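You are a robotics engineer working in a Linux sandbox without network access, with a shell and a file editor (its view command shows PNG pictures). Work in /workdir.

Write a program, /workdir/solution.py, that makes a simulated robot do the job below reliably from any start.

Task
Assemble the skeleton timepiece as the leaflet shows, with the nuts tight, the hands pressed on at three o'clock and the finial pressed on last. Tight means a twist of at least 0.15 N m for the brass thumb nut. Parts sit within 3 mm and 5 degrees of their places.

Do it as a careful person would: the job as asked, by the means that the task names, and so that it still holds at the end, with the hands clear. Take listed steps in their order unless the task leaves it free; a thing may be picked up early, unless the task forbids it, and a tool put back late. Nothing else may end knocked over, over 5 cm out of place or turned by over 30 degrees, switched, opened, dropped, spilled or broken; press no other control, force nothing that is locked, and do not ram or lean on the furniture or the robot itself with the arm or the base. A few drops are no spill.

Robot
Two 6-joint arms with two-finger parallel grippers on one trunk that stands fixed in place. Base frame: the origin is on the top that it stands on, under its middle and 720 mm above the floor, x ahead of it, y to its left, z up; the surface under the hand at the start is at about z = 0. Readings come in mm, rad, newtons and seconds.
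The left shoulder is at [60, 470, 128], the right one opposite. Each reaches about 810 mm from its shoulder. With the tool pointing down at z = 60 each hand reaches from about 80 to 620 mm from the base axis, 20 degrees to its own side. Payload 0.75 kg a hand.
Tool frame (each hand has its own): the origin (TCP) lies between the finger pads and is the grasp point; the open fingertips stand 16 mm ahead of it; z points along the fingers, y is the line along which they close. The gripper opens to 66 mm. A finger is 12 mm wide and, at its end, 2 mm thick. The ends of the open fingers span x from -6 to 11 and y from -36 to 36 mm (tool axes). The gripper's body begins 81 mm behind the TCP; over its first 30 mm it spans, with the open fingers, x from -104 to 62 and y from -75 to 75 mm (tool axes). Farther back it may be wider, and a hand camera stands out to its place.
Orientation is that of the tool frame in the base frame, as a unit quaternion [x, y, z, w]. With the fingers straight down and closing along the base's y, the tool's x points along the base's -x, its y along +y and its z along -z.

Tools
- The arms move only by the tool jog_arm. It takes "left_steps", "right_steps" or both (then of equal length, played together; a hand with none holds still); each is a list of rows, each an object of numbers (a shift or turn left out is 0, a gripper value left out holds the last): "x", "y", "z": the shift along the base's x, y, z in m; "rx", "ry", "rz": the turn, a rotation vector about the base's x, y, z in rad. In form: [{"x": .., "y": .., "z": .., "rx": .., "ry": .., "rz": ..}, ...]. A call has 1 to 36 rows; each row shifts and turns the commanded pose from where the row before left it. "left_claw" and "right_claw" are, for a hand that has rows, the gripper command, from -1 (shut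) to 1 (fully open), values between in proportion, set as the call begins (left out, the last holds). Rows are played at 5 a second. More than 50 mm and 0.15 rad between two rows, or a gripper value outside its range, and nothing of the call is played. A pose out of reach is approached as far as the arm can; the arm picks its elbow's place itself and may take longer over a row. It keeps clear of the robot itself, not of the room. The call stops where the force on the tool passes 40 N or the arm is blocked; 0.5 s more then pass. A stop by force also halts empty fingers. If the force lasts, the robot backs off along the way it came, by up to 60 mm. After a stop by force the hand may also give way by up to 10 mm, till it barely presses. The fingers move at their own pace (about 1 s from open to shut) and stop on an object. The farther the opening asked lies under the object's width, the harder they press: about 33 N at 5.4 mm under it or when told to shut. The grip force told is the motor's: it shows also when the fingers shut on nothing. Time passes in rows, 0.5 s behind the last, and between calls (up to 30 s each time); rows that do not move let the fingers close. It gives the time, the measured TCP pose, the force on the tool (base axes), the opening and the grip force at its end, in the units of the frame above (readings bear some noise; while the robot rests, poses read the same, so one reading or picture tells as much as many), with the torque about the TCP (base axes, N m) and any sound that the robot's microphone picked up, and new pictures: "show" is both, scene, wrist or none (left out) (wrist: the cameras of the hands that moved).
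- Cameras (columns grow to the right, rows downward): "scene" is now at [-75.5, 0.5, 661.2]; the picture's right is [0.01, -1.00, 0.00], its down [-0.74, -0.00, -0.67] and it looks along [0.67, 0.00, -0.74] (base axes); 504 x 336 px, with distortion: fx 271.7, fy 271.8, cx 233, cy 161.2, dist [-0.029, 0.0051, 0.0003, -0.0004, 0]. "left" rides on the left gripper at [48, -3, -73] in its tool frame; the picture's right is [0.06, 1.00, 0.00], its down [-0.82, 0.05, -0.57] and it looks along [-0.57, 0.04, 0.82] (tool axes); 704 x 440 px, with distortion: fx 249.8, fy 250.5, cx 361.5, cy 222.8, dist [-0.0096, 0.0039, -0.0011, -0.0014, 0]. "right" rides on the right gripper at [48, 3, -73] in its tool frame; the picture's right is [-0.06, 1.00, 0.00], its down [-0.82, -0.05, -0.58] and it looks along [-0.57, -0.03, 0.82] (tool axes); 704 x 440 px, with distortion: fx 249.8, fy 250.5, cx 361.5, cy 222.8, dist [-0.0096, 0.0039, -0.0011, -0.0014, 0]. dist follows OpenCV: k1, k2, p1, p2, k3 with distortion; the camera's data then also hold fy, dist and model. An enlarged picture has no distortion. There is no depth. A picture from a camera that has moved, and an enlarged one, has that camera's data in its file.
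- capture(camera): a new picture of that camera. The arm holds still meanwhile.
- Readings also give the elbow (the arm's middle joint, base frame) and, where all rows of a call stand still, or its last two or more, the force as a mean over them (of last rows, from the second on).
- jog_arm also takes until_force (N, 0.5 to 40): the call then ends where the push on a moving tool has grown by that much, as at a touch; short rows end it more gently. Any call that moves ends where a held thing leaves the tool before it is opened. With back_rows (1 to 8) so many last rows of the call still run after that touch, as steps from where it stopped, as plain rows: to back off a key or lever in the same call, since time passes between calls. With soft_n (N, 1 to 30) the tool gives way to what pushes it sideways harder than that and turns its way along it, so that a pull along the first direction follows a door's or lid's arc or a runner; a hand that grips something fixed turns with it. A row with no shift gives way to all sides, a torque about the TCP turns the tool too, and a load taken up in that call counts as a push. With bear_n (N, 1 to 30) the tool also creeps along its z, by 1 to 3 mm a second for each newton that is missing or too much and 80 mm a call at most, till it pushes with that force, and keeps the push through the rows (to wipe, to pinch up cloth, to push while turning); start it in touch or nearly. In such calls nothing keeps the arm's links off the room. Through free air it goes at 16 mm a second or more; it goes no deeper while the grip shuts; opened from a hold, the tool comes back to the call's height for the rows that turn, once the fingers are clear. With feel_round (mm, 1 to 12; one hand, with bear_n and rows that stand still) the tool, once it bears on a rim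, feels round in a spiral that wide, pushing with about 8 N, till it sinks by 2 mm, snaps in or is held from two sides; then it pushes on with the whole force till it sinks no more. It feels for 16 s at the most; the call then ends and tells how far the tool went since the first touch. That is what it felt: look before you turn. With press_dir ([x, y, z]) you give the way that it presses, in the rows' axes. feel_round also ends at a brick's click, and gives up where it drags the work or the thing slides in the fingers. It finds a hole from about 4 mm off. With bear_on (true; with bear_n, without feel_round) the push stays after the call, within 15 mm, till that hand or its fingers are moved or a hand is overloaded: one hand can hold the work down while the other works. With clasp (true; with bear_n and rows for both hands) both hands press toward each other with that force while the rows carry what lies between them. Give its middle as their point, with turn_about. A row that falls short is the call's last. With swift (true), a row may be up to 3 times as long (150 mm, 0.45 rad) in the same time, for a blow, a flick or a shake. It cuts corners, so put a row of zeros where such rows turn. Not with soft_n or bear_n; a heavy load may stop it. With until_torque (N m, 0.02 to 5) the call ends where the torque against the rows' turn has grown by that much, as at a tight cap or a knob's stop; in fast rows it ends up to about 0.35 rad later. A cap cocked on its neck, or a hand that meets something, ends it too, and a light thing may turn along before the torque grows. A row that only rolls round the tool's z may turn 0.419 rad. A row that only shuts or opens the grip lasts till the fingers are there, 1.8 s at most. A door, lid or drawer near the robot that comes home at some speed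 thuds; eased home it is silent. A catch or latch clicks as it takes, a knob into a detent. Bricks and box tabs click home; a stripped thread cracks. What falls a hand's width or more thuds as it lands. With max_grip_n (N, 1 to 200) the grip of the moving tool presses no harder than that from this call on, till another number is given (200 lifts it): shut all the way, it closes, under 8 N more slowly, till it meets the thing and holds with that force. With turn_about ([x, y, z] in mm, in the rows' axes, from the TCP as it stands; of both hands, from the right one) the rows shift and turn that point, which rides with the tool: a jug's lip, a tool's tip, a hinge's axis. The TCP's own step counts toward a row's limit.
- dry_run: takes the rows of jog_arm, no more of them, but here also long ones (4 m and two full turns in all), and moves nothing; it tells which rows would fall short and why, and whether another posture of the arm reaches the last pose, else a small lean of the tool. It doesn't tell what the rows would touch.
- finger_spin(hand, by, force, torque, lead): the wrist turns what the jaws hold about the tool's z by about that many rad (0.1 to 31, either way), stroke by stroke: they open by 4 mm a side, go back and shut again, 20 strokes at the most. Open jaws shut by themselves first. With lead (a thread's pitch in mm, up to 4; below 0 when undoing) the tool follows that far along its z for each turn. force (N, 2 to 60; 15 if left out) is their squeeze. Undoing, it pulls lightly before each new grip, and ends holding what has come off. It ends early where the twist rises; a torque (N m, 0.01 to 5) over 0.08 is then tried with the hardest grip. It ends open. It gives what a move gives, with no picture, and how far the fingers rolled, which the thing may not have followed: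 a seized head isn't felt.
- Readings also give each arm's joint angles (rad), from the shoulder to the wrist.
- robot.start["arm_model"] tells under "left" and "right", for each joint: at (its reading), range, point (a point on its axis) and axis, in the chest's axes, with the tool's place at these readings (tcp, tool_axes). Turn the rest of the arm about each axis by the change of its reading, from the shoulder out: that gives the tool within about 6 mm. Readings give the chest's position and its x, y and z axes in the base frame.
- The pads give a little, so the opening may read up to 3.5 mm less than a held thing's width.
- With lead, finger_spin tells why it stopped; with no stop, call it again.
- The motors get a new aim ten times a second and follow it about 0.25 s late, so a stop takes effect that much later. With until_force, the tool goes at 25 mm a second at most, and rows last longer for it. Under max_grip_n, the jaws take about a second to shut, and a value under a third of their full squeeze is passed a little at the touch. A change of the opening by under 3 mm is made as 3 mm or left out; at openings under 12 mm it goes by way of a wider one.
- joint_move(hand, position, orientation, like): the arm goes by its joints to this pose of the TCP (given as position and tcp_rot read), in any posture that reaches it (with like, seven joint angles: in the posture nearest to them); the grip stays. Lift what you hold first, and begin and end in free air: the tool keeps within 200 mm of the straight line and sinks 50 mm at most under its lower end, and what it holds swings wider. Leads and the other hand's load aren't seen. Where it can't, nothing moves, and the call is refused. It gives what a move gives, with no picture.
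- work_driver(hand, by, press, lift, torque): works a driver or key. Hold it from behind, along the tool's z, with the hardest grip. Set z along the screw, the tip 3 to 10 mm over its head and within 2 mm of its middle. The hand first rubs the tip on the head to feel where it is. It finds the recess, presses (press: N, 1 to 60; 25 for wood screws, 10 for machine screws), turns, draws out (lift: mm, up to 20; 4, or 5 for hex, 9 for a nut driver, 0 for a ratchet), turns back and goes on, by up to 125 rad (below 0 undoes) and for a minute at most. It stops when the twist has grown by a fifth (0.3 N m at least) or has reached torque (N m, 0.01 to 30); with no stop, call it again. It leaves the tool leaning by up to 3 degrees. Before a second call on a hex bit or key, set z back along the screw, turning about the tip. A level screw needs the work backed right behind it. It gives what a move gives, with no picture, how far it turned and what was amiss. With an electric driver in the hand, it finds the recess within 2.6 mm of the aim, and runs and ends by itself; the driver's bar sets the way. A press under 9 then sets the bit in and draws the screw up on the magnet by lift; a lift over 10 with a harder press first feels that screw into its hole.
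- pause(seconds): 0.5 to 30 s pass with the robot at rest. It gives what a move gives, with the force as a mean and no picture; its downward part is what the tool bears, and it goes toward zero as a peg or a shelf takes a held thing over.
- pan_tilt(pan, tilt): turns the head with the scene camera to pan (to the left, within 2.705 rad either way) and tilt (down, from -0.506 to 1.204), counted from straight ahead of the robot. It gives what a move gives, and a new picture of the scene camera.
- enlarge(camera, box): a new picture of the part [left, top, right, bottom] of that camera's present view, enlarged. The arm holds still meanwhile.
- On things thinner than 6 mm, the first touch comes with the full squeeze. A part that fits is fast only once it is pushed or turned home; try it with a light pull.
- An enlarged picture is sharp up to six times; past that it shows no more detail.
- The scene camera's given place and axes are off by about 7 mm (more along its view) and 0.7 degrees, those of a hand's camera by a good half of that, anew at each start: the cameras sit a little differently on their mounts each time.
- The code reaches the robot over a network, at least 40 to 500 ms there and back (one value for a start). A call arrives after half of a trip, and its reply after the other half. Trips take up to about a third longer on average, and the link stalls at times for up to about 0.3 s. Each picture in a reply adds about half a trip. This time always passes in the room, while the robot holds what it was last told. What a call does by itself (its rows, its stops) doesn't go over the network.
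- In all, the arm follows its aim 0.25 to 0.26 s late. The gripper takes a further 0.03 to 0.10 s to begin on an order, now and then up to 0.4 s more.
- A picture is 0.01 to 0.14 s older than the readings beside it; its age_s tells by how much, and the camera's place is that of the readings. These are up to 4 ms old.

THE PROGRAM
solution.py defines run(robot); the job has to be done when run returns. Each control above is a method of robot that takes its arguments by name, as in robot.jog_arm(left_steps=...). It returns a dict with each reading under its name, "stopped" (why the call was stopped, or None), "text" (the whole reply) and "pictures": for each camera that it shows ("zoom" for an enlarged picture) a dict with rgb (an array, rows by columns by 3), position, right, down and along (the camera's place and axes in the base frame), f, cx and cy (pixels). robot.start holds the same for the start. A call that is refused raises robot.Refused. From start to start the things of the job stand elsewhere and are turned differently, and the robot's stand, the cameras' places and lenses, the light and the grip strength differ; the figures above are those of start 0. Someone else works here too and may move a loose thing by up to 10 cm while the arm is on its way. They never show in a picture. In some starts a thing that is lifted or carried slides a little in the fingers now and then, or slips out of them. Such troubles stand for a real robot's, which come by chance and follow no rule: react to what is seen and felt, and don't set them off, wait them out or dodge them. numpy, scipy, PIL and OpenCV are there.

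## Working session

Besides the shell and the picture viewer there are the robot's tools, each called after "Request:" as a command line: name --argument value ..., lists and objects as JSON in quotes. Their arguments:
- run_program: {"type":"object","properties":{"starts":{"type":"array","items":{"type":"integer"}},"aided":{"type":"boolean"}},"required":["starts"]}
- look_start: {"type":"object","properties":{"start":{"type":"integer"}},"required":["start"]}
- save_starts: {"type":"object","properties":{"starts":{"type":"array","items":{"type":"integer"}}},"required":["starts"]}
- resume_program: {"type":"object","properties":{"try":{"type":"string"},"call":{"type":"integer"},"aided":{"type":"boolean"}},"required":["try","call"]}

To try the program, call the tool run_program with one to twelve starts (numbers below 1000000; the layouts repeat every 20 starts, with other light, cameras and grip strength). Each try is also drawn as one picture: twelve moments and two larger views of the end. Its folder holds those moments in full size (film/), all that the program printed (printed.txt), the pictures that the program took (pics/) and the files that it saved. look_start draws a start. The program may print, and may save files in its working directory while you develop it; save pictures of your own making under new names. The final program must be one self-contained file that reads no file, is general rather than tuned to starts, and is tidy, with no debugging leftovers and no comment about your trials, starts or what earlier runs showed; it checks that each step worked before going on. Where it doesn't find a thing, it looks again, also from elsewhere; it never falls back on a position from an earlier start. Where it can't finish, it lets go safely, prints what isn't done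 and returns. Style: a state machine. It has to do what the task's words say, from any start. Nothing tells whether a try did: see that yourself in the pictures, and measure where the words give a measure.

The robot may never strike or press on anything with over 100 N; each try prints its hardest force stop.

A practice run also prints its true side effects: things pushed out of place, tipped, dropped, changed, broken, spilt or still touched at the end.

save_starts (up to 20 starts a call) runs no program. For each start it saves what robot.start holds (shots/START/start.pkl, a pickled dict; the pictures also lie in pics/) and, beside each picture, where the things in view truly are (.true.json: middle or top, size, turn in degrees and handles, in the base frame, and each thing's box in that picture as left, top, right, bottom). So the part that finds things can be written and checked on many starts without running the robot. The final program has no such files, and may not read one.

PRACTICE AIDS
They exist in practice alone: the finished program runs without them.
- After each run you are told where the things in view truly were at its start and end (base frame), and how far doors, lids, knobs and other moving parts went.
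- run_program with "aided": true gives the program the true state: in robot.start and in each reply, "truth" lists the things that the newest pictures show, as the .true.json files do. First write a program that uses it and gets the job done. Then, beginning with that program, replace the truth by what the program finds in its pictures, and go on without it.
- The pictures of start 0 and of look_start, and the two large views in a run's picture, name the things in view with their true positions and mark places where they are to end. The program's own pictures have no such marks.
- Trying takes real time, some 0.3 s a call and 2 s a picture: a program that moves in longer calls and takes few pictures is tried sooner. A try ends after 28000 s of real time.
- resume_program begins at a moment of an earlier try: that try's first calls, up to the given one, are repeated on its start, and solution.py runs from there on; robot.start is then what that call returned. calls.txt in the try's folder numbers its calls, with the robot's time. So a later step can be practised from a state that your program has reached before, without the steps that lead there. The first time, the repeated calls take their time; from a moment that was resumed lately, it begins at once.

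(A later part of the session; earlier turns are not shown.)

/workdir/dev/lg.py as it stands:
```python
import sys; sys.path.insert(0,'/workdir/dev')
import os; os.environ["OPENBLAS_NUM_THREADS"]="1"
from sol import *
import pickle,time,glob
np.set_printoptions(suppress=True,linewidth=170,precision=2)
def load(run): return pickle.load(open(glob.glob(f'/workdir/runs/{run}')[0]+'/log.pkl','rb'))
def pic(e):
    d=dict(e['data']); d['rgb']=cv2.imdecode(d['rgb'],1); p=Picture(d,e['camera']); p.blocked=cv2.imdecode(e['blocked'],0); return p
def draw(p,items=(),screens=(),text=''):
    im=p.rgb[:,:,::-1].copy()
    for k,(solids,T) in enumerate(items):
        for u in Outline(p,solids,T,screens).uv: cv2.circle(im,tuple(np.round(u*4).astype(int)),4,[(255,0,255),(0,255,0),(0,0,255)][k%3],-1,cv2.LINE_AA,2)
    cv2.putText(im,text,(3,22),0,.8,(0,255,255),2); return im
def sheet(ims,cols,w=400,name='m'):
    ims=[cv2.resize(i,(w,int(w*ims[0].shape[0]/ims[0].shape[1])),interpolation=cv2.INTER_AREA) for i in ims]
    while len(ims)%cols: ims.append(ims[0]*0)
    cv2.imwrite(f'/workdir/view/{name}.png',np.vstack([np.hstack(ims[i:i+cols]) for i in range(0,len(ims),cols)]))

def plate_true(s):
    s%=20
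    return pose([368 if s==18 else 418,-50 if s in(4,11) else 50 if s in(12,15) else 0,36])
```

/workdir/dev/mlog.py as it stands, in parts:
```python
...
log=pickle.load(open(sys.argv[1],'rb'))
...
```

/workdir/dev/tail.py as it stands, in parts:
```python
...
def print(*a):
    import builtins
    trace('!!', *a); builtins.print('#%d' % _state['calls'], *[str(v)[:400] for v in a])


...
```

```bash
cd /workdir && cut -c1-210 runs/031_start3/trace.txt
```

```text
#492 held 0.89 pad [1.4 -0.1 -0.4] turn [-0. -0.3 -0. ] opening 19.60
#492 plate 0.78 92 [0.4 -1.2 -1.1] [-0.2 -0.1 -0.3]
#492 offset [-4.9 -4.6 25.3] tilt [-0.5 -0.3 -0.5] [-3.4 4.4 -3.3]
#494 offset [0.6 0. 5.5] tilt [0.3 0.7 -0.3] [0. -0.7 0.3]
#496 offset [0.2 0.3 5. ] tilt [0.7 1. 0.3] [5.8 -6. -4.8]
#498 offset [0.5 -0.1 -5.3] tilt [1.7 1.7 0.1] [-9.3 9.9 -5.1]
#500 offset [0.4 -1.4 7. ] tilt [0.5 0.2 0.2] [11.9 -14.3 -1.7]
#502 offset [0.2 -1.5 10.8] tilt [0.3 -0.1 -0.1] [10.1 -13.2 -3.7]
#504 offset [0.2 -1.3 10.4] tilt [0.3 -0.2 -0.1] [6.2 -8.2 -1.2]
#506 offset [-1.2 -0.2 9.8] tilt [0.6 0.1 -0.3] [-0.7 0. -7.7]
#508 offset [-1.2 -0.2 9.9] tilt [0.6 0.3 -0.3] [-0.7 0.3 -6.9]
#510 offset [-1.3 -0. 10.7] tilt [0.6 0.3 -0.3] [-5.9 6.7 -7.5]
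#512 offset [0.7 -1.2 10.2] tilt [0.4 0.2 0.1] [6.9 -8.6 -1.6]
#514 offset [-0.3 0.3 -9.4] tilt [1.8 1.2 0. ] [-5.1 6.7 -2.8]
#516 offset [-0.3 0.5 -37.9] tilt [0.5 -0.6 -0.2] [7.4 -9.5 -2.6]
#518 offset [-0.6 0.1 -43.3] tilt [0.6 -0.8 -0.2] [-1.8 1.2 -1. ]
#524 check 0.89 [-1.4 0.8 1.1] [0.3 1.6 0.2]
#525 == brass thumb nut right final cost 1.95 pitch 10 h 7.33
#529 find 0.92 [330.2 -258.9 10.1] [0.5 -0.5 0.3] 0.21
#531 find 0.95 [330.3 -259.3 10.5] [0.1 -0.4 0.4] 0.05
#534 shut 21.70 23.00 [-0.3 -0.3 -0.8] [0.1 0.2 5.3]
#539 plate 0.92 197 [-0.5 -0.9 0.3] [0.2 -0.8 -0.3]
#539 offset [2.2 1.6 19.6] tilt [-0.2 1. -0.1] [12.8 15.4 3.8]
#541 offset [0.7 -0.4 5.9] tilt [0.6 -0.2 -0. ] [13.9 15.6 2.2]
#543 offset [-3.8 2.9 5.9] tilt [0.1 -0.2 0. ] [5.5 5.1 0. ]
#545 offset [-3.6 2.4 0.5] tilt [-0.7 1. -0. ] [-10.7 -13.3 2.6]
#545 blocked; bias [-0.2 -0.2 0.5]
#547 offset [-2.6 3.6 10. ] tilt [0. -0.1 -0.1] [12.1 13.9 1.8]
#549 offset [-0.5 0.8 9.8] tilt [-0.7 -1. -0.7] [2.1 2.9 -0.6]
#551 offset [-0.5 0.8 9.7] tilt [-0.3 -0.7 -0.2] [0.3 1.7 2.9]
#553 offset [-0. 1.3 9.4] tilt [-0.3 -0.7 -0.4] [1.7 1.5 3.1]
#555 offset [-0.3 -0.2 6.9] tilt [-0.7 -0.5 -0.7] [5.6 5. 0.8]
#557 offset [-0.4 -0.6 -0.3] tilt [-1.1 0. -0.7] [-6.8 -8.2 5.1]
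#557 stir
#559 offset [2. 1.6 -5.8] tilt [-0.7 -0.2 -0.6] [-7.3 -8.7 0.6]
#563 strokes right 20.00 14
#566 find 1.02 [462.3 -49.6 94.1] [0.2 -0.1 0.8] 0.10
#568 find 0.99 [462.1 -49.6 94.4] [-0.2 0. 0.2] 0.07
#573 find 1.02 [462.4 -49.4 94.2] [0.3 0.2 -0.2] 0.16
#574 shut 21.70 23.00 [-1.1 -0.3 -0.8] [6.9 6.7 -0.2]
#575 stroke 5.16 True twist 0.13 [-11. -18.1 -0.8] miss [2.2 -1.9 2. ] 21.00 [([456.0, -50.0, 100.0], 139.0, 0)]
#578 find 0.98 [462.6 -49.3 94. ] [0.2 0.1 -0.1] 0.11
#579 shut 21.30 23.00 [0.6 -0. 0.5] [-8.3 -5.6 -0.9]
#580 stroke 5.02 True twist 0.11 [-9.6 -15.2 -3.7] miss [1.2 -1.6 -0.6] 21.00 [([456.0, -50.0, 100.0], 3.0, 0)]
#583 find 0.98 [462.4 -49.4 94. ] [-0.2 -0.1 -0. ] 0.07
#584 shut 21.00 23.00 [1.9 -0.5 -3.1] [0.2 1.2 1.5]
#585 stroke 5.02 True twist 0.08 [-10.4 -15.8 -2.9] miss [-0.7 -1. 3.6] 21.00 [([456.0, -50.0, 99.0], -131.0, 0)]
#588 find 0.97 [462.4 -49.5 93.1] [0. -0. -0.9] 0.06
#589 shut 21.30 23.00 [0.5 -0.7 1.1] [-13.6 -11.2 0.7]
#590 stroke 4.08 True twist 0.10 [-9.8 -16.2 -3.3] miss [1.2 -1.4 0. ] 21.00 [([456.0, -50.0, 99.0], 93.0, 0)]
#593 find 0.94 [462.4 -49.4 92.8] [-0. 0.1 -0.3] 0.13
#594 shut 21.00 23.00 [2.7 -0.5 -1.3] [-15. -11.5 0.1]
#595 stroke 3.79 True twist 0.12 [-10.3 -16.5 -3.2] miss [-0.3 -1. 1.2] 21.00 [([456.0, -50.0, 99.0], -41.0, 0)]
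#598 find 1.01 [462.5 -49.5 92.3] [0.1 -0.1 -0.5] 0.16
#599 shut 21.00 23.00 [1.5 -0.4 0.6] [-12.9 -10.7 -0.3]
#600 stroke 3.33 True twist 0.14 [-11.2 -15.9 -3.1] miss [-2.1 -0.3 1.3] 21.00 [([456.0, -50.0, 98.0], -176.0, 0)]
#603 find 0.98 [462.6 -49.4 92. ] [0.1 0.1 -0.4] 0.07
#604 shut 21.00 23.00 [1.8 0. -0.1] [-12.5 -9.6 -0.5]
#605 stroke 2.97 True twist 0.13 [-9.2 -14.2 -5.8] miss [-2.6 -0.2 -2. ] 21.00 [([456.0, -50.0, 98.0], 49.0, 0)]
#608 find 1.00 [462.7 -49.5 91.7] [0.2 -0.1 -0.2] 0.05
#609 shut 21.30 23.00 [-1. -0.3 -1.1] [-14. -11.7 -0.2]
#610 stroke 2.74 True twist 0.10 [-11.9 -16.9 -4.3] miss [-0.7 -1. 1.1] 21.00 [([456.0, -50.0, 97.0], -87.0, 0)]
#613 find 0.98 [463. -49.3 91.3] [0.2 0.2 -0.4] 0.11
#614 shut 21.00 23.00 [-1.5 -0.2 1. ] [-12. -9.9 0.2]
#615 stroke 2.33 True twist 0.14 [-12.3 -18.2 -4. ] miss [0.9 -1.9 0.5] 21.00 [([456.0, -50.0, 97.0], 139.0, 0)]
#618 find 0.96 [462.6 -49.6 91.1] [-0.3 -0.3 -0.2] 0.12
#619 shut 21.30 23.00 [1.3 -0.4 3. ] [-5.7 -4.4 -0.8]
#620 stroke 2.08 True twist 0.08 [-9.2 -14.4 -1.9] miss [-1.5 -0.3 0.1] 21.00 [([456.0, -50.0, 97.0], 3.0, 0)]
#623 find 1.01 [462.7 -49.8 90.5] [0.1 -0.2 -0.6] 0.07
#624 shut 21.00 23.00 [-1. -0.5 -1.5] [-9.7 -6.8 0.3]
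#625 stroke 1.53 False twist 0.12 [-10.9 -14.9 -2.9] miss [0.9 -1. 1.5] 21.00 [([456.0, -50.0, 96.0], -132.0, 0)]
#628 find 1.01 [462.8 -49.6 90.2] [0. 0.2 -0.3] 0.10
#629 shut 21.00 23.00 [-0.3 -0.3 0.1] [-1.4 0.4 3.6]
#630 stroke 1.24 False twist 0.12 [-11.7 -17.5 -2.7] miss [0.5 -1. 0.8] 21.00 [([456.0, -50.0, 96.0], 94.0, 0)]
#633 find 0.99 [462.9 -49.6 89.8] [0.2 -0.1 -0.4] 0.13
#634 shut 21.30 23.00 [-0.4 -0.3 -0.6] [-14.7 -12.5 -0.4]
#635 stroke 0.82 False twist 0.09 [-11.4 -17.2 -4.1] miss [0.7 -1. 0.5] 21.00 [([456.0, -50.0, 96.0], -42.0, 0)]
#638 find 1.00 [462.6 -49.4 89.4] [-0.3 0.2 -0.5] 0.18
#639 shut 21.30 23.00 [2.6 -0.3 0.1] [-11.8 -9. 0.1]
#640 stroke 0.36 False twist 0.09 [-12.8 -16.9 -2.9] miss [-0.4 -0.8 0.1] 21.00 [([456.0, -50.0, 95.0], -177.0, 0)]
#643 find 0.98 [462.9 -49.5 89.1] [0.2 -0.1 -0.3] 0.12
#644 shut 21.30 23.00 [1.5 -0.5 -0.1] [-14.9 -10.8 -0.3]
#645 stroke 0.10 False twist 0.15 [-10.9 -17.1 -4. ] miss [-1.2 -0.6 -0.1] 21.00 [([456.0, -50.0, 95.0], 48.0, 0)]
#648 find 0.95 [462.5 -49.4 88.6] [-0.4 0.1 -0.5] 0.13
#649 shut 21.30 23.00 [0.8 -0.7 0.9] [-10. -8.2 -0.2]
#650 stroke -0.37 False twist 0.20 [-10.1 -14.8 -1.4] miss [-0.5 -1. 1. ] 21.70 [([456.0, -50.0, 94.0], -78.0, 0)]
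#651 wring 0.11 turned 0.0 [-10.6 -14.6 -0.6] 21.30
#652 wring 0.19 turned 0.9 [0.1 0.3 3.1] 21.30
#653 wring 0.22 turned 1.8 [-8.3 -11.8 0.3] 21.30
#654 wring 0.18 turned 2.4 [3.9 4.3 4.4] 21.30
#655 wring 0.25 turned 3.1 [-2.6 -4.5 0.9] 21.30
#656 wring 0.24 turned 3.5 [-3.6 -6.6 1.1] 21.30
#657 wring 0.23 turned 4.4 [-9.3 -14.8 0.3] 21.30
#658 wring 0.25 turned 5.3 [-3.2 -6.3 1. ] 21.30
#659 wring 0.29 turned 5.9 [0.2 0. 3.6] 21.30
#663 plate 0.69 27 [2. 0.4 1. ] [-0.1 -0.4 -0.2]
#663 check 1.00 [-2. -1. -2.2] [0.1 -0.1 0. ]
#664 == clock face right final cost 2.58 pitch 20 h 7.33
#667 find 0.47 [414.9 -382.3 6.7] [1.7 -5.7 -5.9] 8.75
#669 find 0.48 [414.5 -380.8 10.5] [-0.4 1.5 3.8] 12.08
#672 shut 52.10 56 [-1.1 0.9 -0.1] [0.5 -1. 3.4]
#674 held 0.90 pad [1.1 -0.3 -1.7] turn [-0.2 -0.1 0.1] opening 51.80
#677 plate 0.92 127 [-1.1 -0.5 1.7] [-0.4 -1.3 -0.1]
#677 offset [5.1 -0.3 17.5] tilt [0.4 1.2 -0.4] [11.3 19.5 4.2]
#679 offset [-1.8 -0.1 8.9] tilt [-0. 0.3 0.2] [12.7 18. 1.7]
#681 offset [0.9 -0.3 9.3] tilt [-0.1 -0.4 -0.1] [4.8 7.3 1.1]
#683 offset [1.6 0.7 9.7] tilt [0.3 -0.5 -0.6] [7.6 12.1 2.9]
#685 offset [-0.3 -1.4 7.7] tilt [-0.4 -0.1 -0.4] [-1.5 -2.8 -3.4]
#687 offset [-0.5 -0.5 9.9] tilt [-0.2 -0.1 -0.3] [-7.4 -11.8 -4.8]
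#689 offset [-0.5 -0.7 -5.3] tilt [-1.1 0.1 -0.3] [-0.7 -2. 3.2]
#691 plate 0.68 170 [0.5 0. -1.3] [0.1 -0.8 -0.2]
#691 offset [0.5 0.2 -35.3] tilt [0.2 -0.9 -0.2] [10.9 17. 0.9]
#695 check 0.41 [0.3 -0.9 -1.7] [-0.4 -0.2 -4.2]
#698 plate 0.85 172 [1.1 0. -2.3] [0. -0.5 -0.1]
#698 check 0.35 [-1.4 0.7 -1.6] [0.3 1.3 -5.9]
#701 plate 0.70 188 [-1.5 -0.4 2.4] [-0. -0.4 -0.4]
#701 check 0.29 [-0.9 0.1 -1.5] [-0.1 -0.4 -9.5]
#701 !! step 13, check: the part is not seen on its post
#701 !! calls 701 pictures 62 robot time 1029.50 wall 1532 cpu 31
```

```bash
cd /workdir && cat dev/v2.py && python - <<'EOF'
import pickle
L=pickle.load(open('runs/031_start3/log.pkl','rb'))
for i,e in enumerate(L):
    if e['call']>636: print(i,e['call'],e['tag'],[(t['centre'],t['yaw']) for t in e['truth'] if t['name'] in('brass thumb nut','clock face') and t['centre'][2]>50 or t['name']=='clock face'])
EOF
```

```text
"""v2.py RUN first last [cols width]: logged pictures between two call numbers, with their marks"""
from lg import *
B={k.name:k for k in KINDS+[BRIDGE,PLATE]}
L=load(sys.argv[1]); a,b=int(sys.argv[2]),int(sys.argv[3]); ims=[]
for e in L:
    if a<=e['call']<=b:
        M=e.get('marks',[]); p=pic(e); im=p.rgb[:,:,::-1].copy()
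        if max(im.shape)<900: im=cv2.resize(im,None,fx=1,fy=1)
        for k,(n,T) in enumerate(M):
            for u in Outline(p,PLATE_MARKS if n=='plate' else B[n].solids,T,[(B[m].solids,U) for m,U in M if m!=n]).uv: cv2.circle(im,tuple(np.round(u*4).astype(int)),4,[(255,0,255),(0,255,0),(0,0,255)][k%3],-1,cv2.LINE_AA,2)
        cv2.putText(im,'%d %s'%(e['call'],e['tag']),(3,22),0,.8,(0,255,255),2); ims.append(im)
cols=int(sys.argv[4]) if len(sys.argv)>4 else 3
sheet(ims,cols,int(sys.argv[5]) if len(sys.argv)>5 else 1900//cols)
44 638 find_part [([412.0, -381.0, 18.0], 155.0), ([456.0, -50.0, 96.0], -42.0)]
45 643 find_part [([412.0, -381.0, 18.0], 155.0), ([456.0, -50.0, 95.0], -177.0)]
46 648 find_part [([412.0, -381.0, 18.0], 155.0), ([456.0, -50.0, 95.0], 48.0)]
47 663 see_seated [([412.0, -381.0, 17.0], 155.0), ([456.0, -50.0, 94.0], -88.0)]
48 667 find_part [([412.0, -381.0, 17.0], 155.0), ([456.0, -50.0, 94.0], -88.0)]
49 669 find_part [([412.0, -381.0, 17.0], 155.0), ([456.0, -50.0, 94.0], -88.0)]
50 674 lift [([410.0, -380.0, 160.0], 152.0), ([456.0, -50.0, 94.0], -88.0)]
51 677 sight [([399.0, 37.0, 153.0], -93.0), ([456.0, -50.0, 94.0], -88.0)]
52 679 sight [([392.0, 37.0, 143.0], -93.0), ([456.0, -50.0, 94.0], -88.0)]
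53 681 sight [([395.0, 37.0, 144.0], -93.0), ([456.0, -50.0, 94.0], -88.0)]
54 683 sight [([395.0, 38.0, 144.0], -94.0), ([456.0, -50.0, 94.0], -88.0)]
55 685 sight [([394.0, 36.0, 142.0], -94.0), ([456.0, -50.0, 94.0], -88.0)]
56 687 sight [([393.0, 37.0, 144.0], -93.0), ([456.0, -50.0, 94.0], -88.0)]
57 689 sight [([394.0, 37.0, 129.0], -94.0), ([456.0, -50.0, 94.0], -88.0)]
58 691 sight [([396.0, 38.0, 97.0], -95.0), ([456.0, -50.0, 94.0], -88.0)]
59 695 see_seated [([396.0, 38.0, 92.0], -93.0), ([456.0, -50.0, 94.0], -88.0)]
60 698 see_seated [([396.0, 38.0, 92.0], -93.0), ([456.0, -50.0, 94.0], -88.0)]
61 701 see_seated [([396.0, 38.0, 92.0], -93.0), ([456.0, -50.0, 94.0], -88.0)]
```

```bash
cd /workdir && grep -n "wring\|twist\|torque" runs/030_start3/trace.txt | sed -n 12,40p | cut -c1-200; cd dev && python v2.py 031_start3 667 701 3 630
```

```text
(no output)
```

View /workdir/view/m.png

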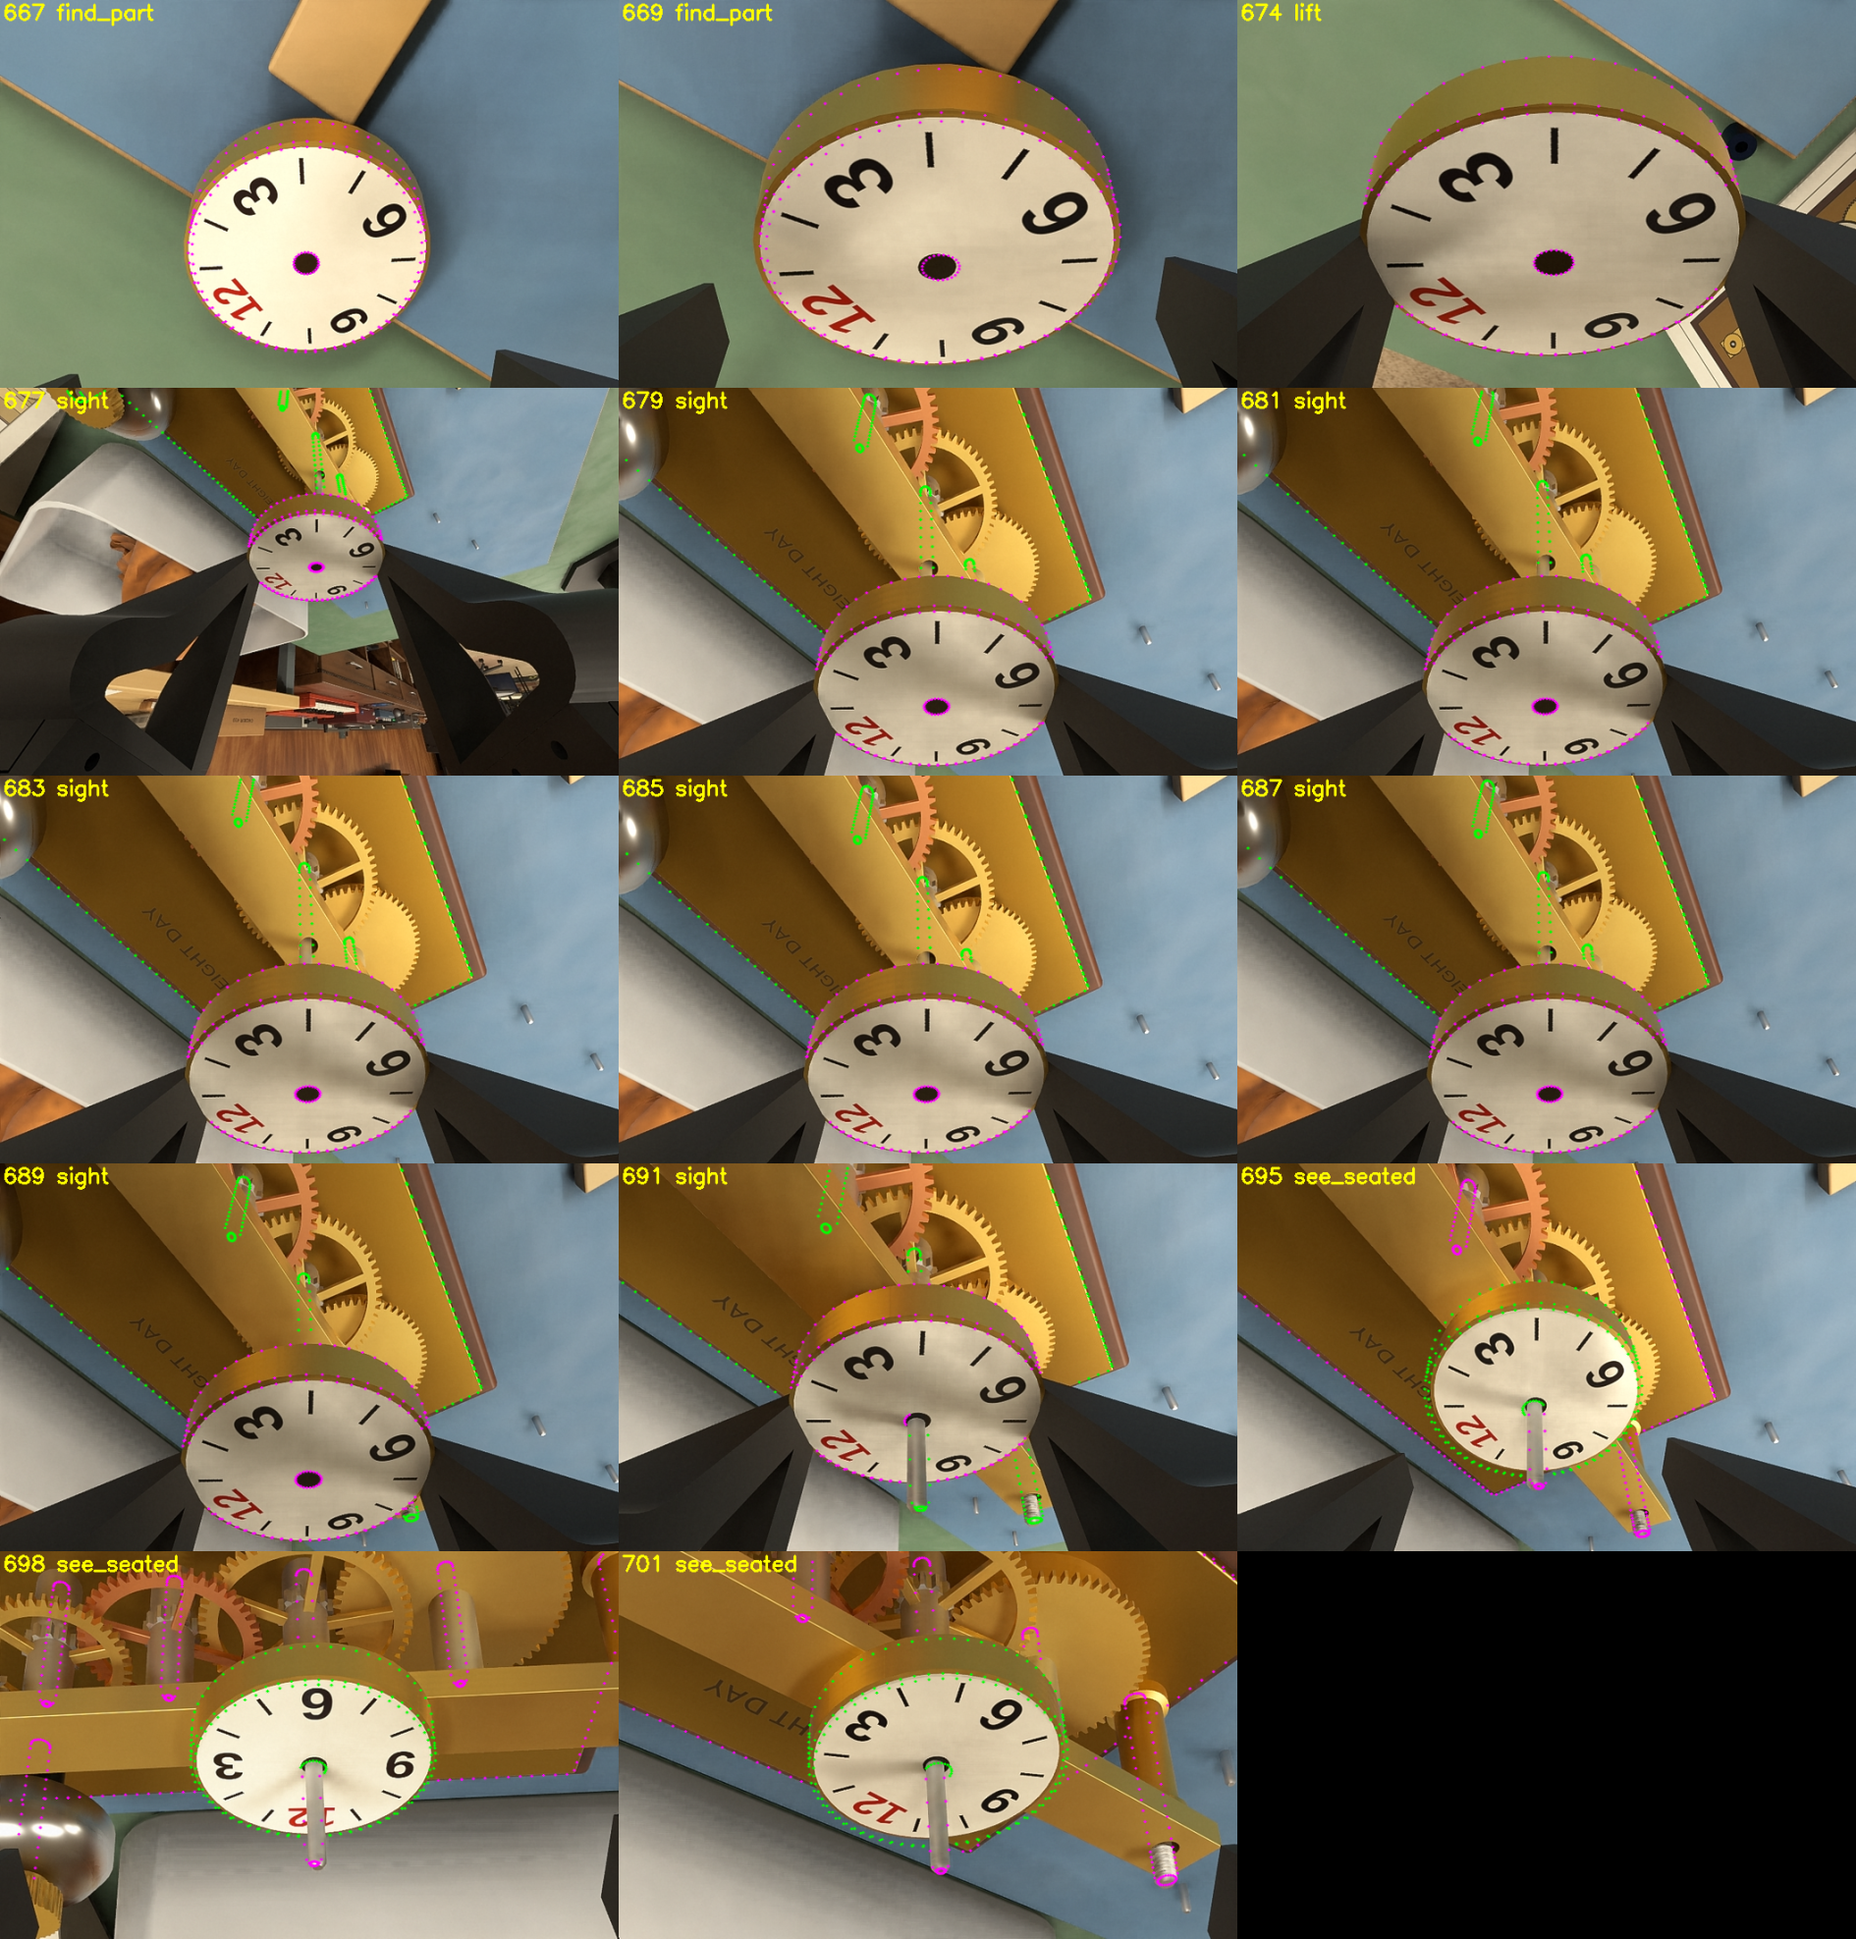

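```bash
cd /workdir && python - <<'EOF'
import pickle
L=pickle.load(open('runs/031_start3/log.pkl','rb'))
seen=set()
for e in L[::-1]:
    for t in e['truth']:
        if t['name'] not in seen:
            seen.add(t['name']); print({k:v for k,v in t.items() if k not in('box',)})
EOF
cat dev/lg.py; sed -n 1,60p dev/pfit.py; grep -n "wring\|twist\|torq" runs/030_start3/trace.txt | head; tail -30 runs/030_start3/trace.txt | cut -c1-150 | head -5
```

```text
{'name': 'mainspring barrel', 'centre': [396.0, 75.0, 58.0], 'size': [59.0, 59.0, 44.0], 'yaw': 11.0, 'tilt': 0, 'foot_top_z': [36.0, 80.0]}
{'name': 'center wheel', 'centre': [396.0, 38.0, 58.0], 'size': [53.0, 53.0, 44.0], 'yaw': -118.0, 'tilt': 0, 'foot_top_z': [36.0, 80.0]}
{'name': 'third wheel', 'centre': [396.0, 4.0, 58.0], 'size': [45.0, 45.0, 44.0], 'yaw': -24.0, 'tilt': 0, 'foot_top_z': [36.0, 80.0]}
{'name': 'fourth wheel', 'centre': [396.0, -26.0, 58.0], 'size': [39.0, 39.0, 44.0], 'yaw': 100.0, 'tilt': 0, 'foot_top_z': [36.0, 80.0]}
{'name': 'escape wheel', 'centre': [396.0, -52.0, 58.0], 'size': [29.0, 29.0, 44.0], 'yaw': 0.0, 'tilt': 0, 'foot_top_z': [36.0, 80.0]}
{'name': 'pallet anchor', 'centre': [396.0, -72.0, 58.0], 'size': [25.0, 39.0, 44.0], 'yaw': -90.0, 'tilt': 0, 'foot_top_z': [36.0, 80.0]}
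{'name': 'brass pillar', 'centre': [396.0, -105.0, 59.0], 'size': [18.0, 18.0, 45.0], 'yaw': -76.0, 'tilt': 0, 'foot_top_z': [36.0, 81.0]}
{'name': 'bridge bar', 'centre': [396.0, 7.0, 85.0], 'size': [248.0, 20.0, 8.0], 'yaw': -90.0, 'tilt': 0, 'foot_top_z': [81.0, 89.0]}
{'name': 'clock face', 'centre': [396.0, 38.0, 92.0], 'size': [56.0, 56.0, 13.0], 'yaw': -93.0, 'tilt': 0, 'foot_top_z': [85.0, 98.0]}
{'name': 'bell stem', 'centre': [456.0, -49.0, 61.0], 'size': [16.0, 16.0, 50.0], 'yaw': 71.0, 'tilt': 0, 'foot_top_z': [36.0, 86.0]}
{'name': 'steel bell', 'centre': [456.0, -50.0, 78.0], 'size': [52.0, 52.0, 20.0], 'yaw': -52.0, 'tilt': 0, 'foot_top_z': [68.0, 88.0]}
{'name': 'brass thumb nut', 'centre': [326.0, -190.0, 17.0], 'size': [23.0, 23.0, 13.0], 'yaw': -90.0, 'tilt': 0, 'foot_top_z': [10.0, 23.0]}
{'name': 'long minute pointer', 'centre': [501.0, -404.0, 5.0], 'size': [12.0, 32.0, 10.0], 'yaw': 143.0, 'tilt': 0, 'foot_top_z': [0.0, 10.0]}
{'name': 'brass finial', 'centre': [486.0, -321.0, 17.0], 'size': [13.0, 13.0, 13.0], 'yaw': 110.0, 'tilt': 0, 'foot_top_z': [10.0, 23.0]}
{'name': 'short hour pointer', 'centre': [366.0, -209.0, 15.0], 'size': [23.0, 12.0, 10.0], 'yaw': 63.0, 'tilt': 0, 'foot_top_z': [10.0, 20.0]}
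import sys; sys.path.insert(0,'/workdir/dev')
import os; os.environ["OPENBLAS_NUM_THREADS"]="1"
from sol import *
import pickle,time,glob
np.set_printoptions(suppress=True,linewidth=170,precision=2)
def load(run): return pickle.load(open(glob.glob(f'/workdir/runs/{run}')[0]+'/log.pkl','rb'))
def pic(e):
    d=dict(e['data']); d['rgb']=cv2.imdecode(d['rgb'],1); p=Picture(d,e['camera']); p.blocked=cv2.imdecode(e['blocked'],0); return p
def draw(p,items=(),screens=(),text=''):
    im=p.rgb[:,:,::-1].copy()
    for k,(solids,T) in enumerate(items):
        for u in Outline(p,solids,T,screens).uv: cv2.circle(im,tuple(np.round(u*4).astype(int)),4,[(255,0,255),(0,255,0),(0,0,255)][k%3],-1,cv2.LINE_AA,2)
    cv2.putText(im,text,(3,22),0,.8,(0,255,255),2); return im
def sheet(ims,cols,w=400,name='m'):
    ims=[cv2.resize(i,(w,int(w*ims[0].shape[0]/ims[0].shape[1])),interpolation=cv2.INTER_AREA) for i in ims]
    while len(ims)%cols: ims.append(ims[0]*0)
    cv2.imwrite(f'/workdir/view/{name}.png',np.vstack([np.hstack(ims[i:i+cols]) for i in range(0,len(ims),cols)]))

def plate_true(s):
    s%=20
    return pose([368 if s==18 else 418,-50 if s in(4,11) else 50 if s in(12,15) else 0,36])
from parts0 import *
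def pfit(P,free,model,reaches,sig={},verbose=True):
    """model(P,frozen)-> list of (pic,X,tangents) of constant layout for a given 'frozen' state"""
    P=dict(P); P0=dict(P)
    for reach in reaches:
        A=[]; fz=dict(P)
        for pic,X,t in model(P,fz):
            uv=pic.project(X); a=unit(pic.project(X+.05*t)-uv); n=a[:,::-1]*[-1,1]
            off,s=pic.nearest_edges(uv,n,reach); w=np.where(s>2.5,s/(s+6),0)*pic.shows(uv)
            A.append((uv+off[:,None]*n,n,w))
        def res(x):
            Q={**P,**dict(zip(free,x))}
            return np.concatenate([((pic.project(X)-m)*n).sum(1)*np.sqrt(w) for (pic,X,t),(m,n,w) in zip(model(Q,fz),A)]+[[(Q[k]-P0[k])/sig.get(k,3)*.3 for k in free]])
        r=least_squares(res,[P[k] for k in free],loss='cauchy',f_scale=max(.4,reach/5),max_nfev=8,diff_step=None)
        P.update(zip(free,r.x))
    if verbose:
        f=r.fun[r.fun!=0]; print('med',np.median(abs(f)).round(2),len(f),{k:round(float(P[k]),2) for k in free})
    return P
def show(model,P,idx=None,cols=2,w=704):
    ims=[]
    for i,(pic,X,t) in enumerate(model(P,P)):
        if idx is not None and i not in idx: continue
        im=pic.rgb[:440,:,::-1].copy()
        for p in pic.project(X): cv2.circle(im,tuple(np.round(p*4).astype(int)),4,(255,0,255),-1,cv2.LINE_AA,2)
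        ims.append(cv2.resize(im,(w,w*440//704),interpolation=cv2.INTER_AREA))
    while len(ims)%cols: ims.append(ims[0]*0)
    return np.vstack([np.hstack(ims[i:i+cols]) for i in range(0,len(ims),cols)])
46:#582 stroke 5.99 twist 0.15 [7.4 6.3 0.9] miss [0.1 -1.2 1.9] 21.00
50:#587 stroke 5.18 twist 0.13 [4.6 5. 0.8] miss [0.1 -4.3 1.1] 20.60
54:#592 stroke 4.38 twist 0.13 [5.5 3.5 3. ] miss [0.3 -4. 0.6] 21.00
58:#597 stroke 3.57 twist 0.18 [6.2 4.8 2.4] miss [0.1 -4.3 1.9] 21.00
62:#602 stroke 2.77 twist 0.11 [6.6 6.7 0.5] miss [0.1 -0.7 -0.9] 21.00
66:#607 stroke 1.96 twist 0.09 [7.6 6.7 3.5] miss [0.3 -1.5 1.4] 21.00
70:#612 stroke 1.15 twist 0.14 [3.1 1. 0. ] miss [0.3 -3.6 -0.2] 20.60
74:#617 stroke 0.35 twist 0.26 [6.7 5.8 1.1] miss [0.7 -2.8 0. ] 21.30
#1148 blocked; bias [-0. -0.9 2.1]
#1150 held 0.87 pad [0.4 -0. -0.6] turn [0.1 -0. 0. ] opening 20.30
#1150 offset [1.6 1.6 1.3] tilt [-0.3 -1. 0.4] [5.2 7.3 0.9]
#1152 offset [1.4 1. 1.8] tilt [-0.4 -1.1 0.4] [9.7 11.9 2.1]
#1154 offset [1. 0.8 1.5] tilt [-0.1 -1.5 0.3] [5.5 7.3 9.7]
```

```bash
cd /workdir/dev && python - <<'EOF'
import json,glob
for s in range(20):
    for f in glob.glob(f'/workdir/shots/{s}/pics/*.true.json')[:3]:
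        T=json.load(open(f)); T=T if isinstance(T,list) else T.get('things',T)
        d=[t for t in T if t['name']=='clock face']
        if d: print(s,{k:d[0][k] for k in d[0] if k in('centre','tilt','foot_top_z','yaw')}); break
EOF
python - <<'EOF'
import pickle
L=pickle.load(open('/workdir/runs/007_start0/log.pkl','rb'))
print(type(L), [ (e['tag'] if isinstance(e,dict) else e[0]) for e in L][:80])
EOF
cat mlog.py
```

```text
0 {'centre': [404.0, -383.0, 17.0], 'yaw': -66.0, 'tilt': 0, 'foot_top_z': [10.0, 23.0]}
1 {'centre': [422.0, -353.0, 19.0], 'yaw': -101.0, 'tilt': 12, 'foot_top_z': [7.0, 31.0]}
2 {'centre': [382.0, -395.0, 15.0], 'yaw': -86.0, 'tilt': 27, 'foot_top_z': [-4.0, 34.0]}
3 {'centre': [412.0, -378.0, 18.0], 'yaw': 155.0, 'tilt': 13, 'foot_top_z': [5.0, 32.0]}
4 {'centre': [372.0, -453.0, 12.0], 'yaw': 161.0, 'tilt': 21, 'foot_top_z': [-7.0, 32.0]}
5 {'centre': [396.0, -330.0, 23.0], 'yaw': -90.0, 'tilt': 0, 'foot_top_z': [16.0, 29.0]}
6 {'centre': [415.0, -375.0, 18.0], 'yaw': 98.0, 'tilt': 11, 'foot_top_z': [7.0, 30.0]}
7 {'centre': [391.0, -239.0, 18.0], 'yaw': -69.0, 'tilt': 7, 'foot_top_z': [8.0, 28.0]}
8 {'centre': [421.0, -248.0, 18.0], 'yaw': -1.0, 'tilt': 7, 'foot_top_z': [8.0, 28.0]}
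9 {'centre': [375.0, -313.0, 20.0], 'yaw': -1.0, 'tilt': 15, 'foot_top_z': [6.0, 33.0]}
10 {'centre': [389.0, -251.0, 18.0], 'yaw': -36.0, 'tilt': 8, 'foot_top_z': [7.0, 28.0]}
11 {'centre': [388.0, -278.0, 17.0], 'yaw': -105.0, 'tilt': 0, 'foot_top_z': [10.0, 23.0]}
12 {'centre': [388.0, -226.0, 18.0], 'yaw': -119.0, 'tilt': 10, 'foot_top_z': [7.0, 29.0]}
13 {'centre': [418.0, -400.0, 12.0], 'yaw': 128.0, 'tilt': 21, 'foot_top_z': [-8.0, 33.0]}
14 {'centre': [377.0, -370.0, 19.0], 'yaw': 119.0, 'tilt': 12, 'foot_top_z': [7.0, 32.0]}
15 {'centre': [421.0, -341.0, 13.0], 'yaw': 173.0, 'tilt': 21, 'foot_top_z': [-5.0, 30.0]}
16 {'centre': [423.0, -382.0, 17.0], 'yaw': 98.0, 'tilt': 0, 'foot_top_z': [10.0, 23.0]}
17 {'centre': [350.0, -316.0, 17.0], 'yaw': 85.0, 'tilt': 0, 'foot_top_z': [10.0, 23.0]}
18 {'centre': [424.0, -234.0, 17.0], 'yaw': 150.0, 'tilt': 0, 'foot_top_z': [10.0, 23.0]}
19 {'centre': [444.0, -405.0, 12.0], 'yaw': 35.0, 'tilt': 19, 'foot_top_z': [-7.0, 31.0]}
<class 'list'> ['barrel_top', 'barrel_side', 'center_top', 'center_side', 'third_top', 'third_side', 'fourth_top', 'fourth_side', 'escape_top', 'escape_side', 'anchor_top', 'anchor_side', 'pillar_top', 'pillar_side', 'nut_top_full', 'nut_top', 'nut_side', 'dial_top_full', 'dial_top', 'dial_side', 'stem_top_full', 'stem_top', 'stem_side', 'bell_top_full', 'bell_top', 'bell_side', 'hour_top_full', 'hour_top', 'hour_side', 'finial_top_full', 'finial_top', 'finial_side', 'minute_top_full', 'minute_top', 'minute_side']
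import pickle,sys,numpy as np,cv2
log=pickle.load(open(sys.argv[1],'rb'))
pat=sys.argv[2].split(',')
cols=int(sys.argv[3]); w=int(sys.argv[4])
ims=[]
for e in log:
    if any((p[:-1]==e['tag'][-len(p)+1:] if p.endswith('$') else p in e['tag']) for p in pat):
        im=e['pic']['rgb'][:,:,::-1].copy()
        if len(sys.argv)>5: 
            c=int(sys.argv[5]); im=im[:440,352-c:352+c]
        im=cv2.resize(im,(w,int(w*440/im.shape[1])),interpolation=cv2.INTER_AREA)
        cv2.putText(im,e['tag'],(3,14),0,0.5,(0,255,255),1)
        ims.append(im)
while len(ims)%cols: ims.append(ims[0]*0)
cv2.imwrite('/workdir/view/m.png',np.vstack([np.hstack(ims[i:i+cols]) for i in range(0,len(ims),cols)]))
```

```bash
cd /workdir/dev && python - <<'EOF'
import pickle,glob,cv2,numpy as np
ims=[]
L=pickle.load(open('/workdir/runs/007_start0/log.pkl','rb'))
ims+=[e['pic']['rgb'][:440,:,::-1] for e in L if e['tag']=='dial_side']
for r in sorted(glob.glob('/workdir/runs/00[3-6]_start0/log.pkl')):
    L=pickle.load(open(r,'rb')); print(r,[e['tag'] for e in L][:40])
cv2.imwrite('/workdir/view/m.png',np.hstack(ims))
EOF
ls /workdir/runs/031_start3/film | head -20; ls /workdir/runs/003_start0 /workdir/view
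```

```text
00_625s.png
01_660s.png
02_695s.png
03_736s.png
04_776s.png
05_817s.png
06_817s.png
07_862s.png
08_911s.png
09_961s.png
10_1012s.png
11_1030s.png
/workdir/runs/003_start0:
calls.txt
film
film.png
full.png
pics
printed.txt
solution.py

/workdir/view:
all_left.png
all_right.png
all_scene.png
m.png
m1.png
m2.png
n.png
```

View /workdir/view/m.png

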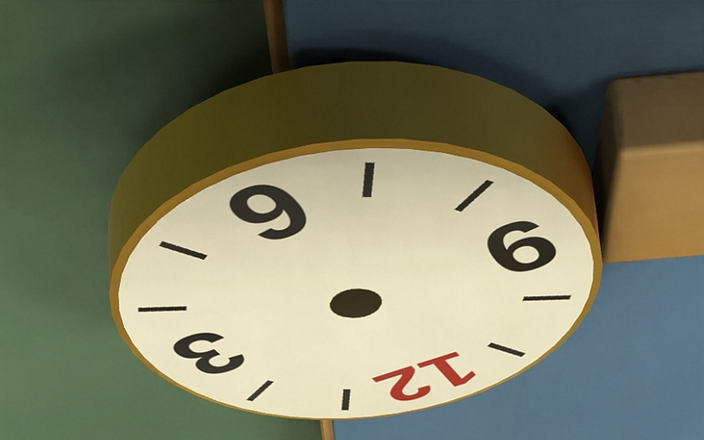

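```bash
cd /workdir/dev && cat t19.py | head -20; python - <<'EOF'
import gzip,pickle,glob,numpy as np
np.set_printoptions(suppress=True,precision=2)
for d in sorted(glob.glob('/workdir/runs/0[12][0-9]_start*')):
    S=sorted(glob.glob(d+'/snap_*.pkl'))
    if not S: continue
    try:
        try: o=pickle.load(gzip.open(S[0]))
        except Exception: o=pickle.load(open(S[0],'rb'))
        sc=o.get('scene') or o['scout']['scene']
        for p in sc['parts']:
            if p['kind'][1]=='clock face': print(d[-12:],p['T'][:3,3],'up in dial frame',np.degrees(p['T'][2,:2]))
    except Exception as e: print(d,repr(e)[:60])
EOF
```

```text
from lg import *
src=open('/workdir/solution.py').read(); G={}; exec(src,G); G['trace']=print
class R: start={}; Refused=Exception
for run,c in (('024_start3',534),('024_start6',511),('024_start7',548),('024_start13',558)):
    job=G['_resume'](R,run,c); sc=job.scout; S=job.scene
    print(run,[p.kind.name[:4] for p in S.parts if not p.mounted])
    for st in G['LEAFLET'][11:]:
        P=[p for p in S.parts if p.kind is st.kind and not p.mounted]
        if not P: print('  missing',st.kind.name); continue
        t=time.time(); m=min((G['plan_move'](sc.arms,S,p,st) for p in P),key=lambda m:m.cost)
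        print('  ',st.kind.name,m.part.T[:3,3].round(),round(np.degrees(angle(m.part.T[:3,2],EZ))),'cost %.1f'%m.cost,m.hold and (m.arm.side,m.final,round(np.degrees(m.hold.pitch)),apply(m.hold.T,PAD)[2].round(1),'cam dir',round(np.degrees(heading(m.grip[:3,0])))),'%.1fs'%(time.time()-t))
        m.part.T,m.part.mounted=S.plate.T@st.seat,True
s/012_start0 [ 402.51 -381.14   10.34] up in dial frame [0.32 0.15]
/012_start10 [ 393.5  -248.58   11.25] up in dial frame [ 7.15 -4.25]
/012_start12 [ 382.53 -229.8     6.54] up in dial frame [4.55 7.71]
/012_start16 [ 422.64 -379.6    10.18] up in dial frame [0.33 0.01]
/012_start17 [ 357.57 -311.37   10.11] up in dial frame [ 0.15 -0.11]
s/012_start4 [ 369.74 -452.47    6.13] up in dial frame [-4.25 20.3 ]
s/012_start9 [ 375.32 -311.57   11.79] up in dial frame [8.16 0.37]
s/013_start1 [ 422.08 -353.24   11.57] up in dial frame [-11.65   2.03]
s/013_start2 [ 394.27 -389.09    8.59] up in dial frame [ 5.7  25.12]
s/013_start3 [ 412.86 -377.02   12.45] up in dial frame [-9.53  7.79]
s/014_start3 [ 412.86 -377.02   12.45] up in dial frame [-9.53  7.79]
s/015_start3 [ 412.86 -377.02   12.45] up in dial frame [-9.53  7.79]
s/017_start3 [ 412.86 -377.02   12.45] up in dial frame [-9.53  7.79]
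s/018_start3 [ 412.86 -377.02   12.45] up in dial frame [-9.53  7.79]
s/020_start3 [ 412.86 -377.02   12.45] up in dial frame [-9.53  7.79]
/024_start13 [ 420.56 -395.08    6.05] up in dial frame [-17.51 -11.42]
s/024_start3 [ 413.17 -376.56   12.6 ] up in dial frame [ -2.84 -12.01]
s/024_start4 [ 369.09 -452.82    5.66] up in dial frame [-18.57  -9.09]
s/024_start6 [ 409.24 -375.06   11.69] up in dial frame [ -0.22 -11.09]
s/024_start7 [ 393.46 -238.98   10.31] up in dial frame [ 0.25 -7.1 ]
s/027_start3 [ 413.17 -376.56   12.6 ] up in dial frame [ -2.84 -12.01]
s/029_start3 [ 413.17 -376.56   12.6 ] up in dial frame [ -2.84 -12.01]
```

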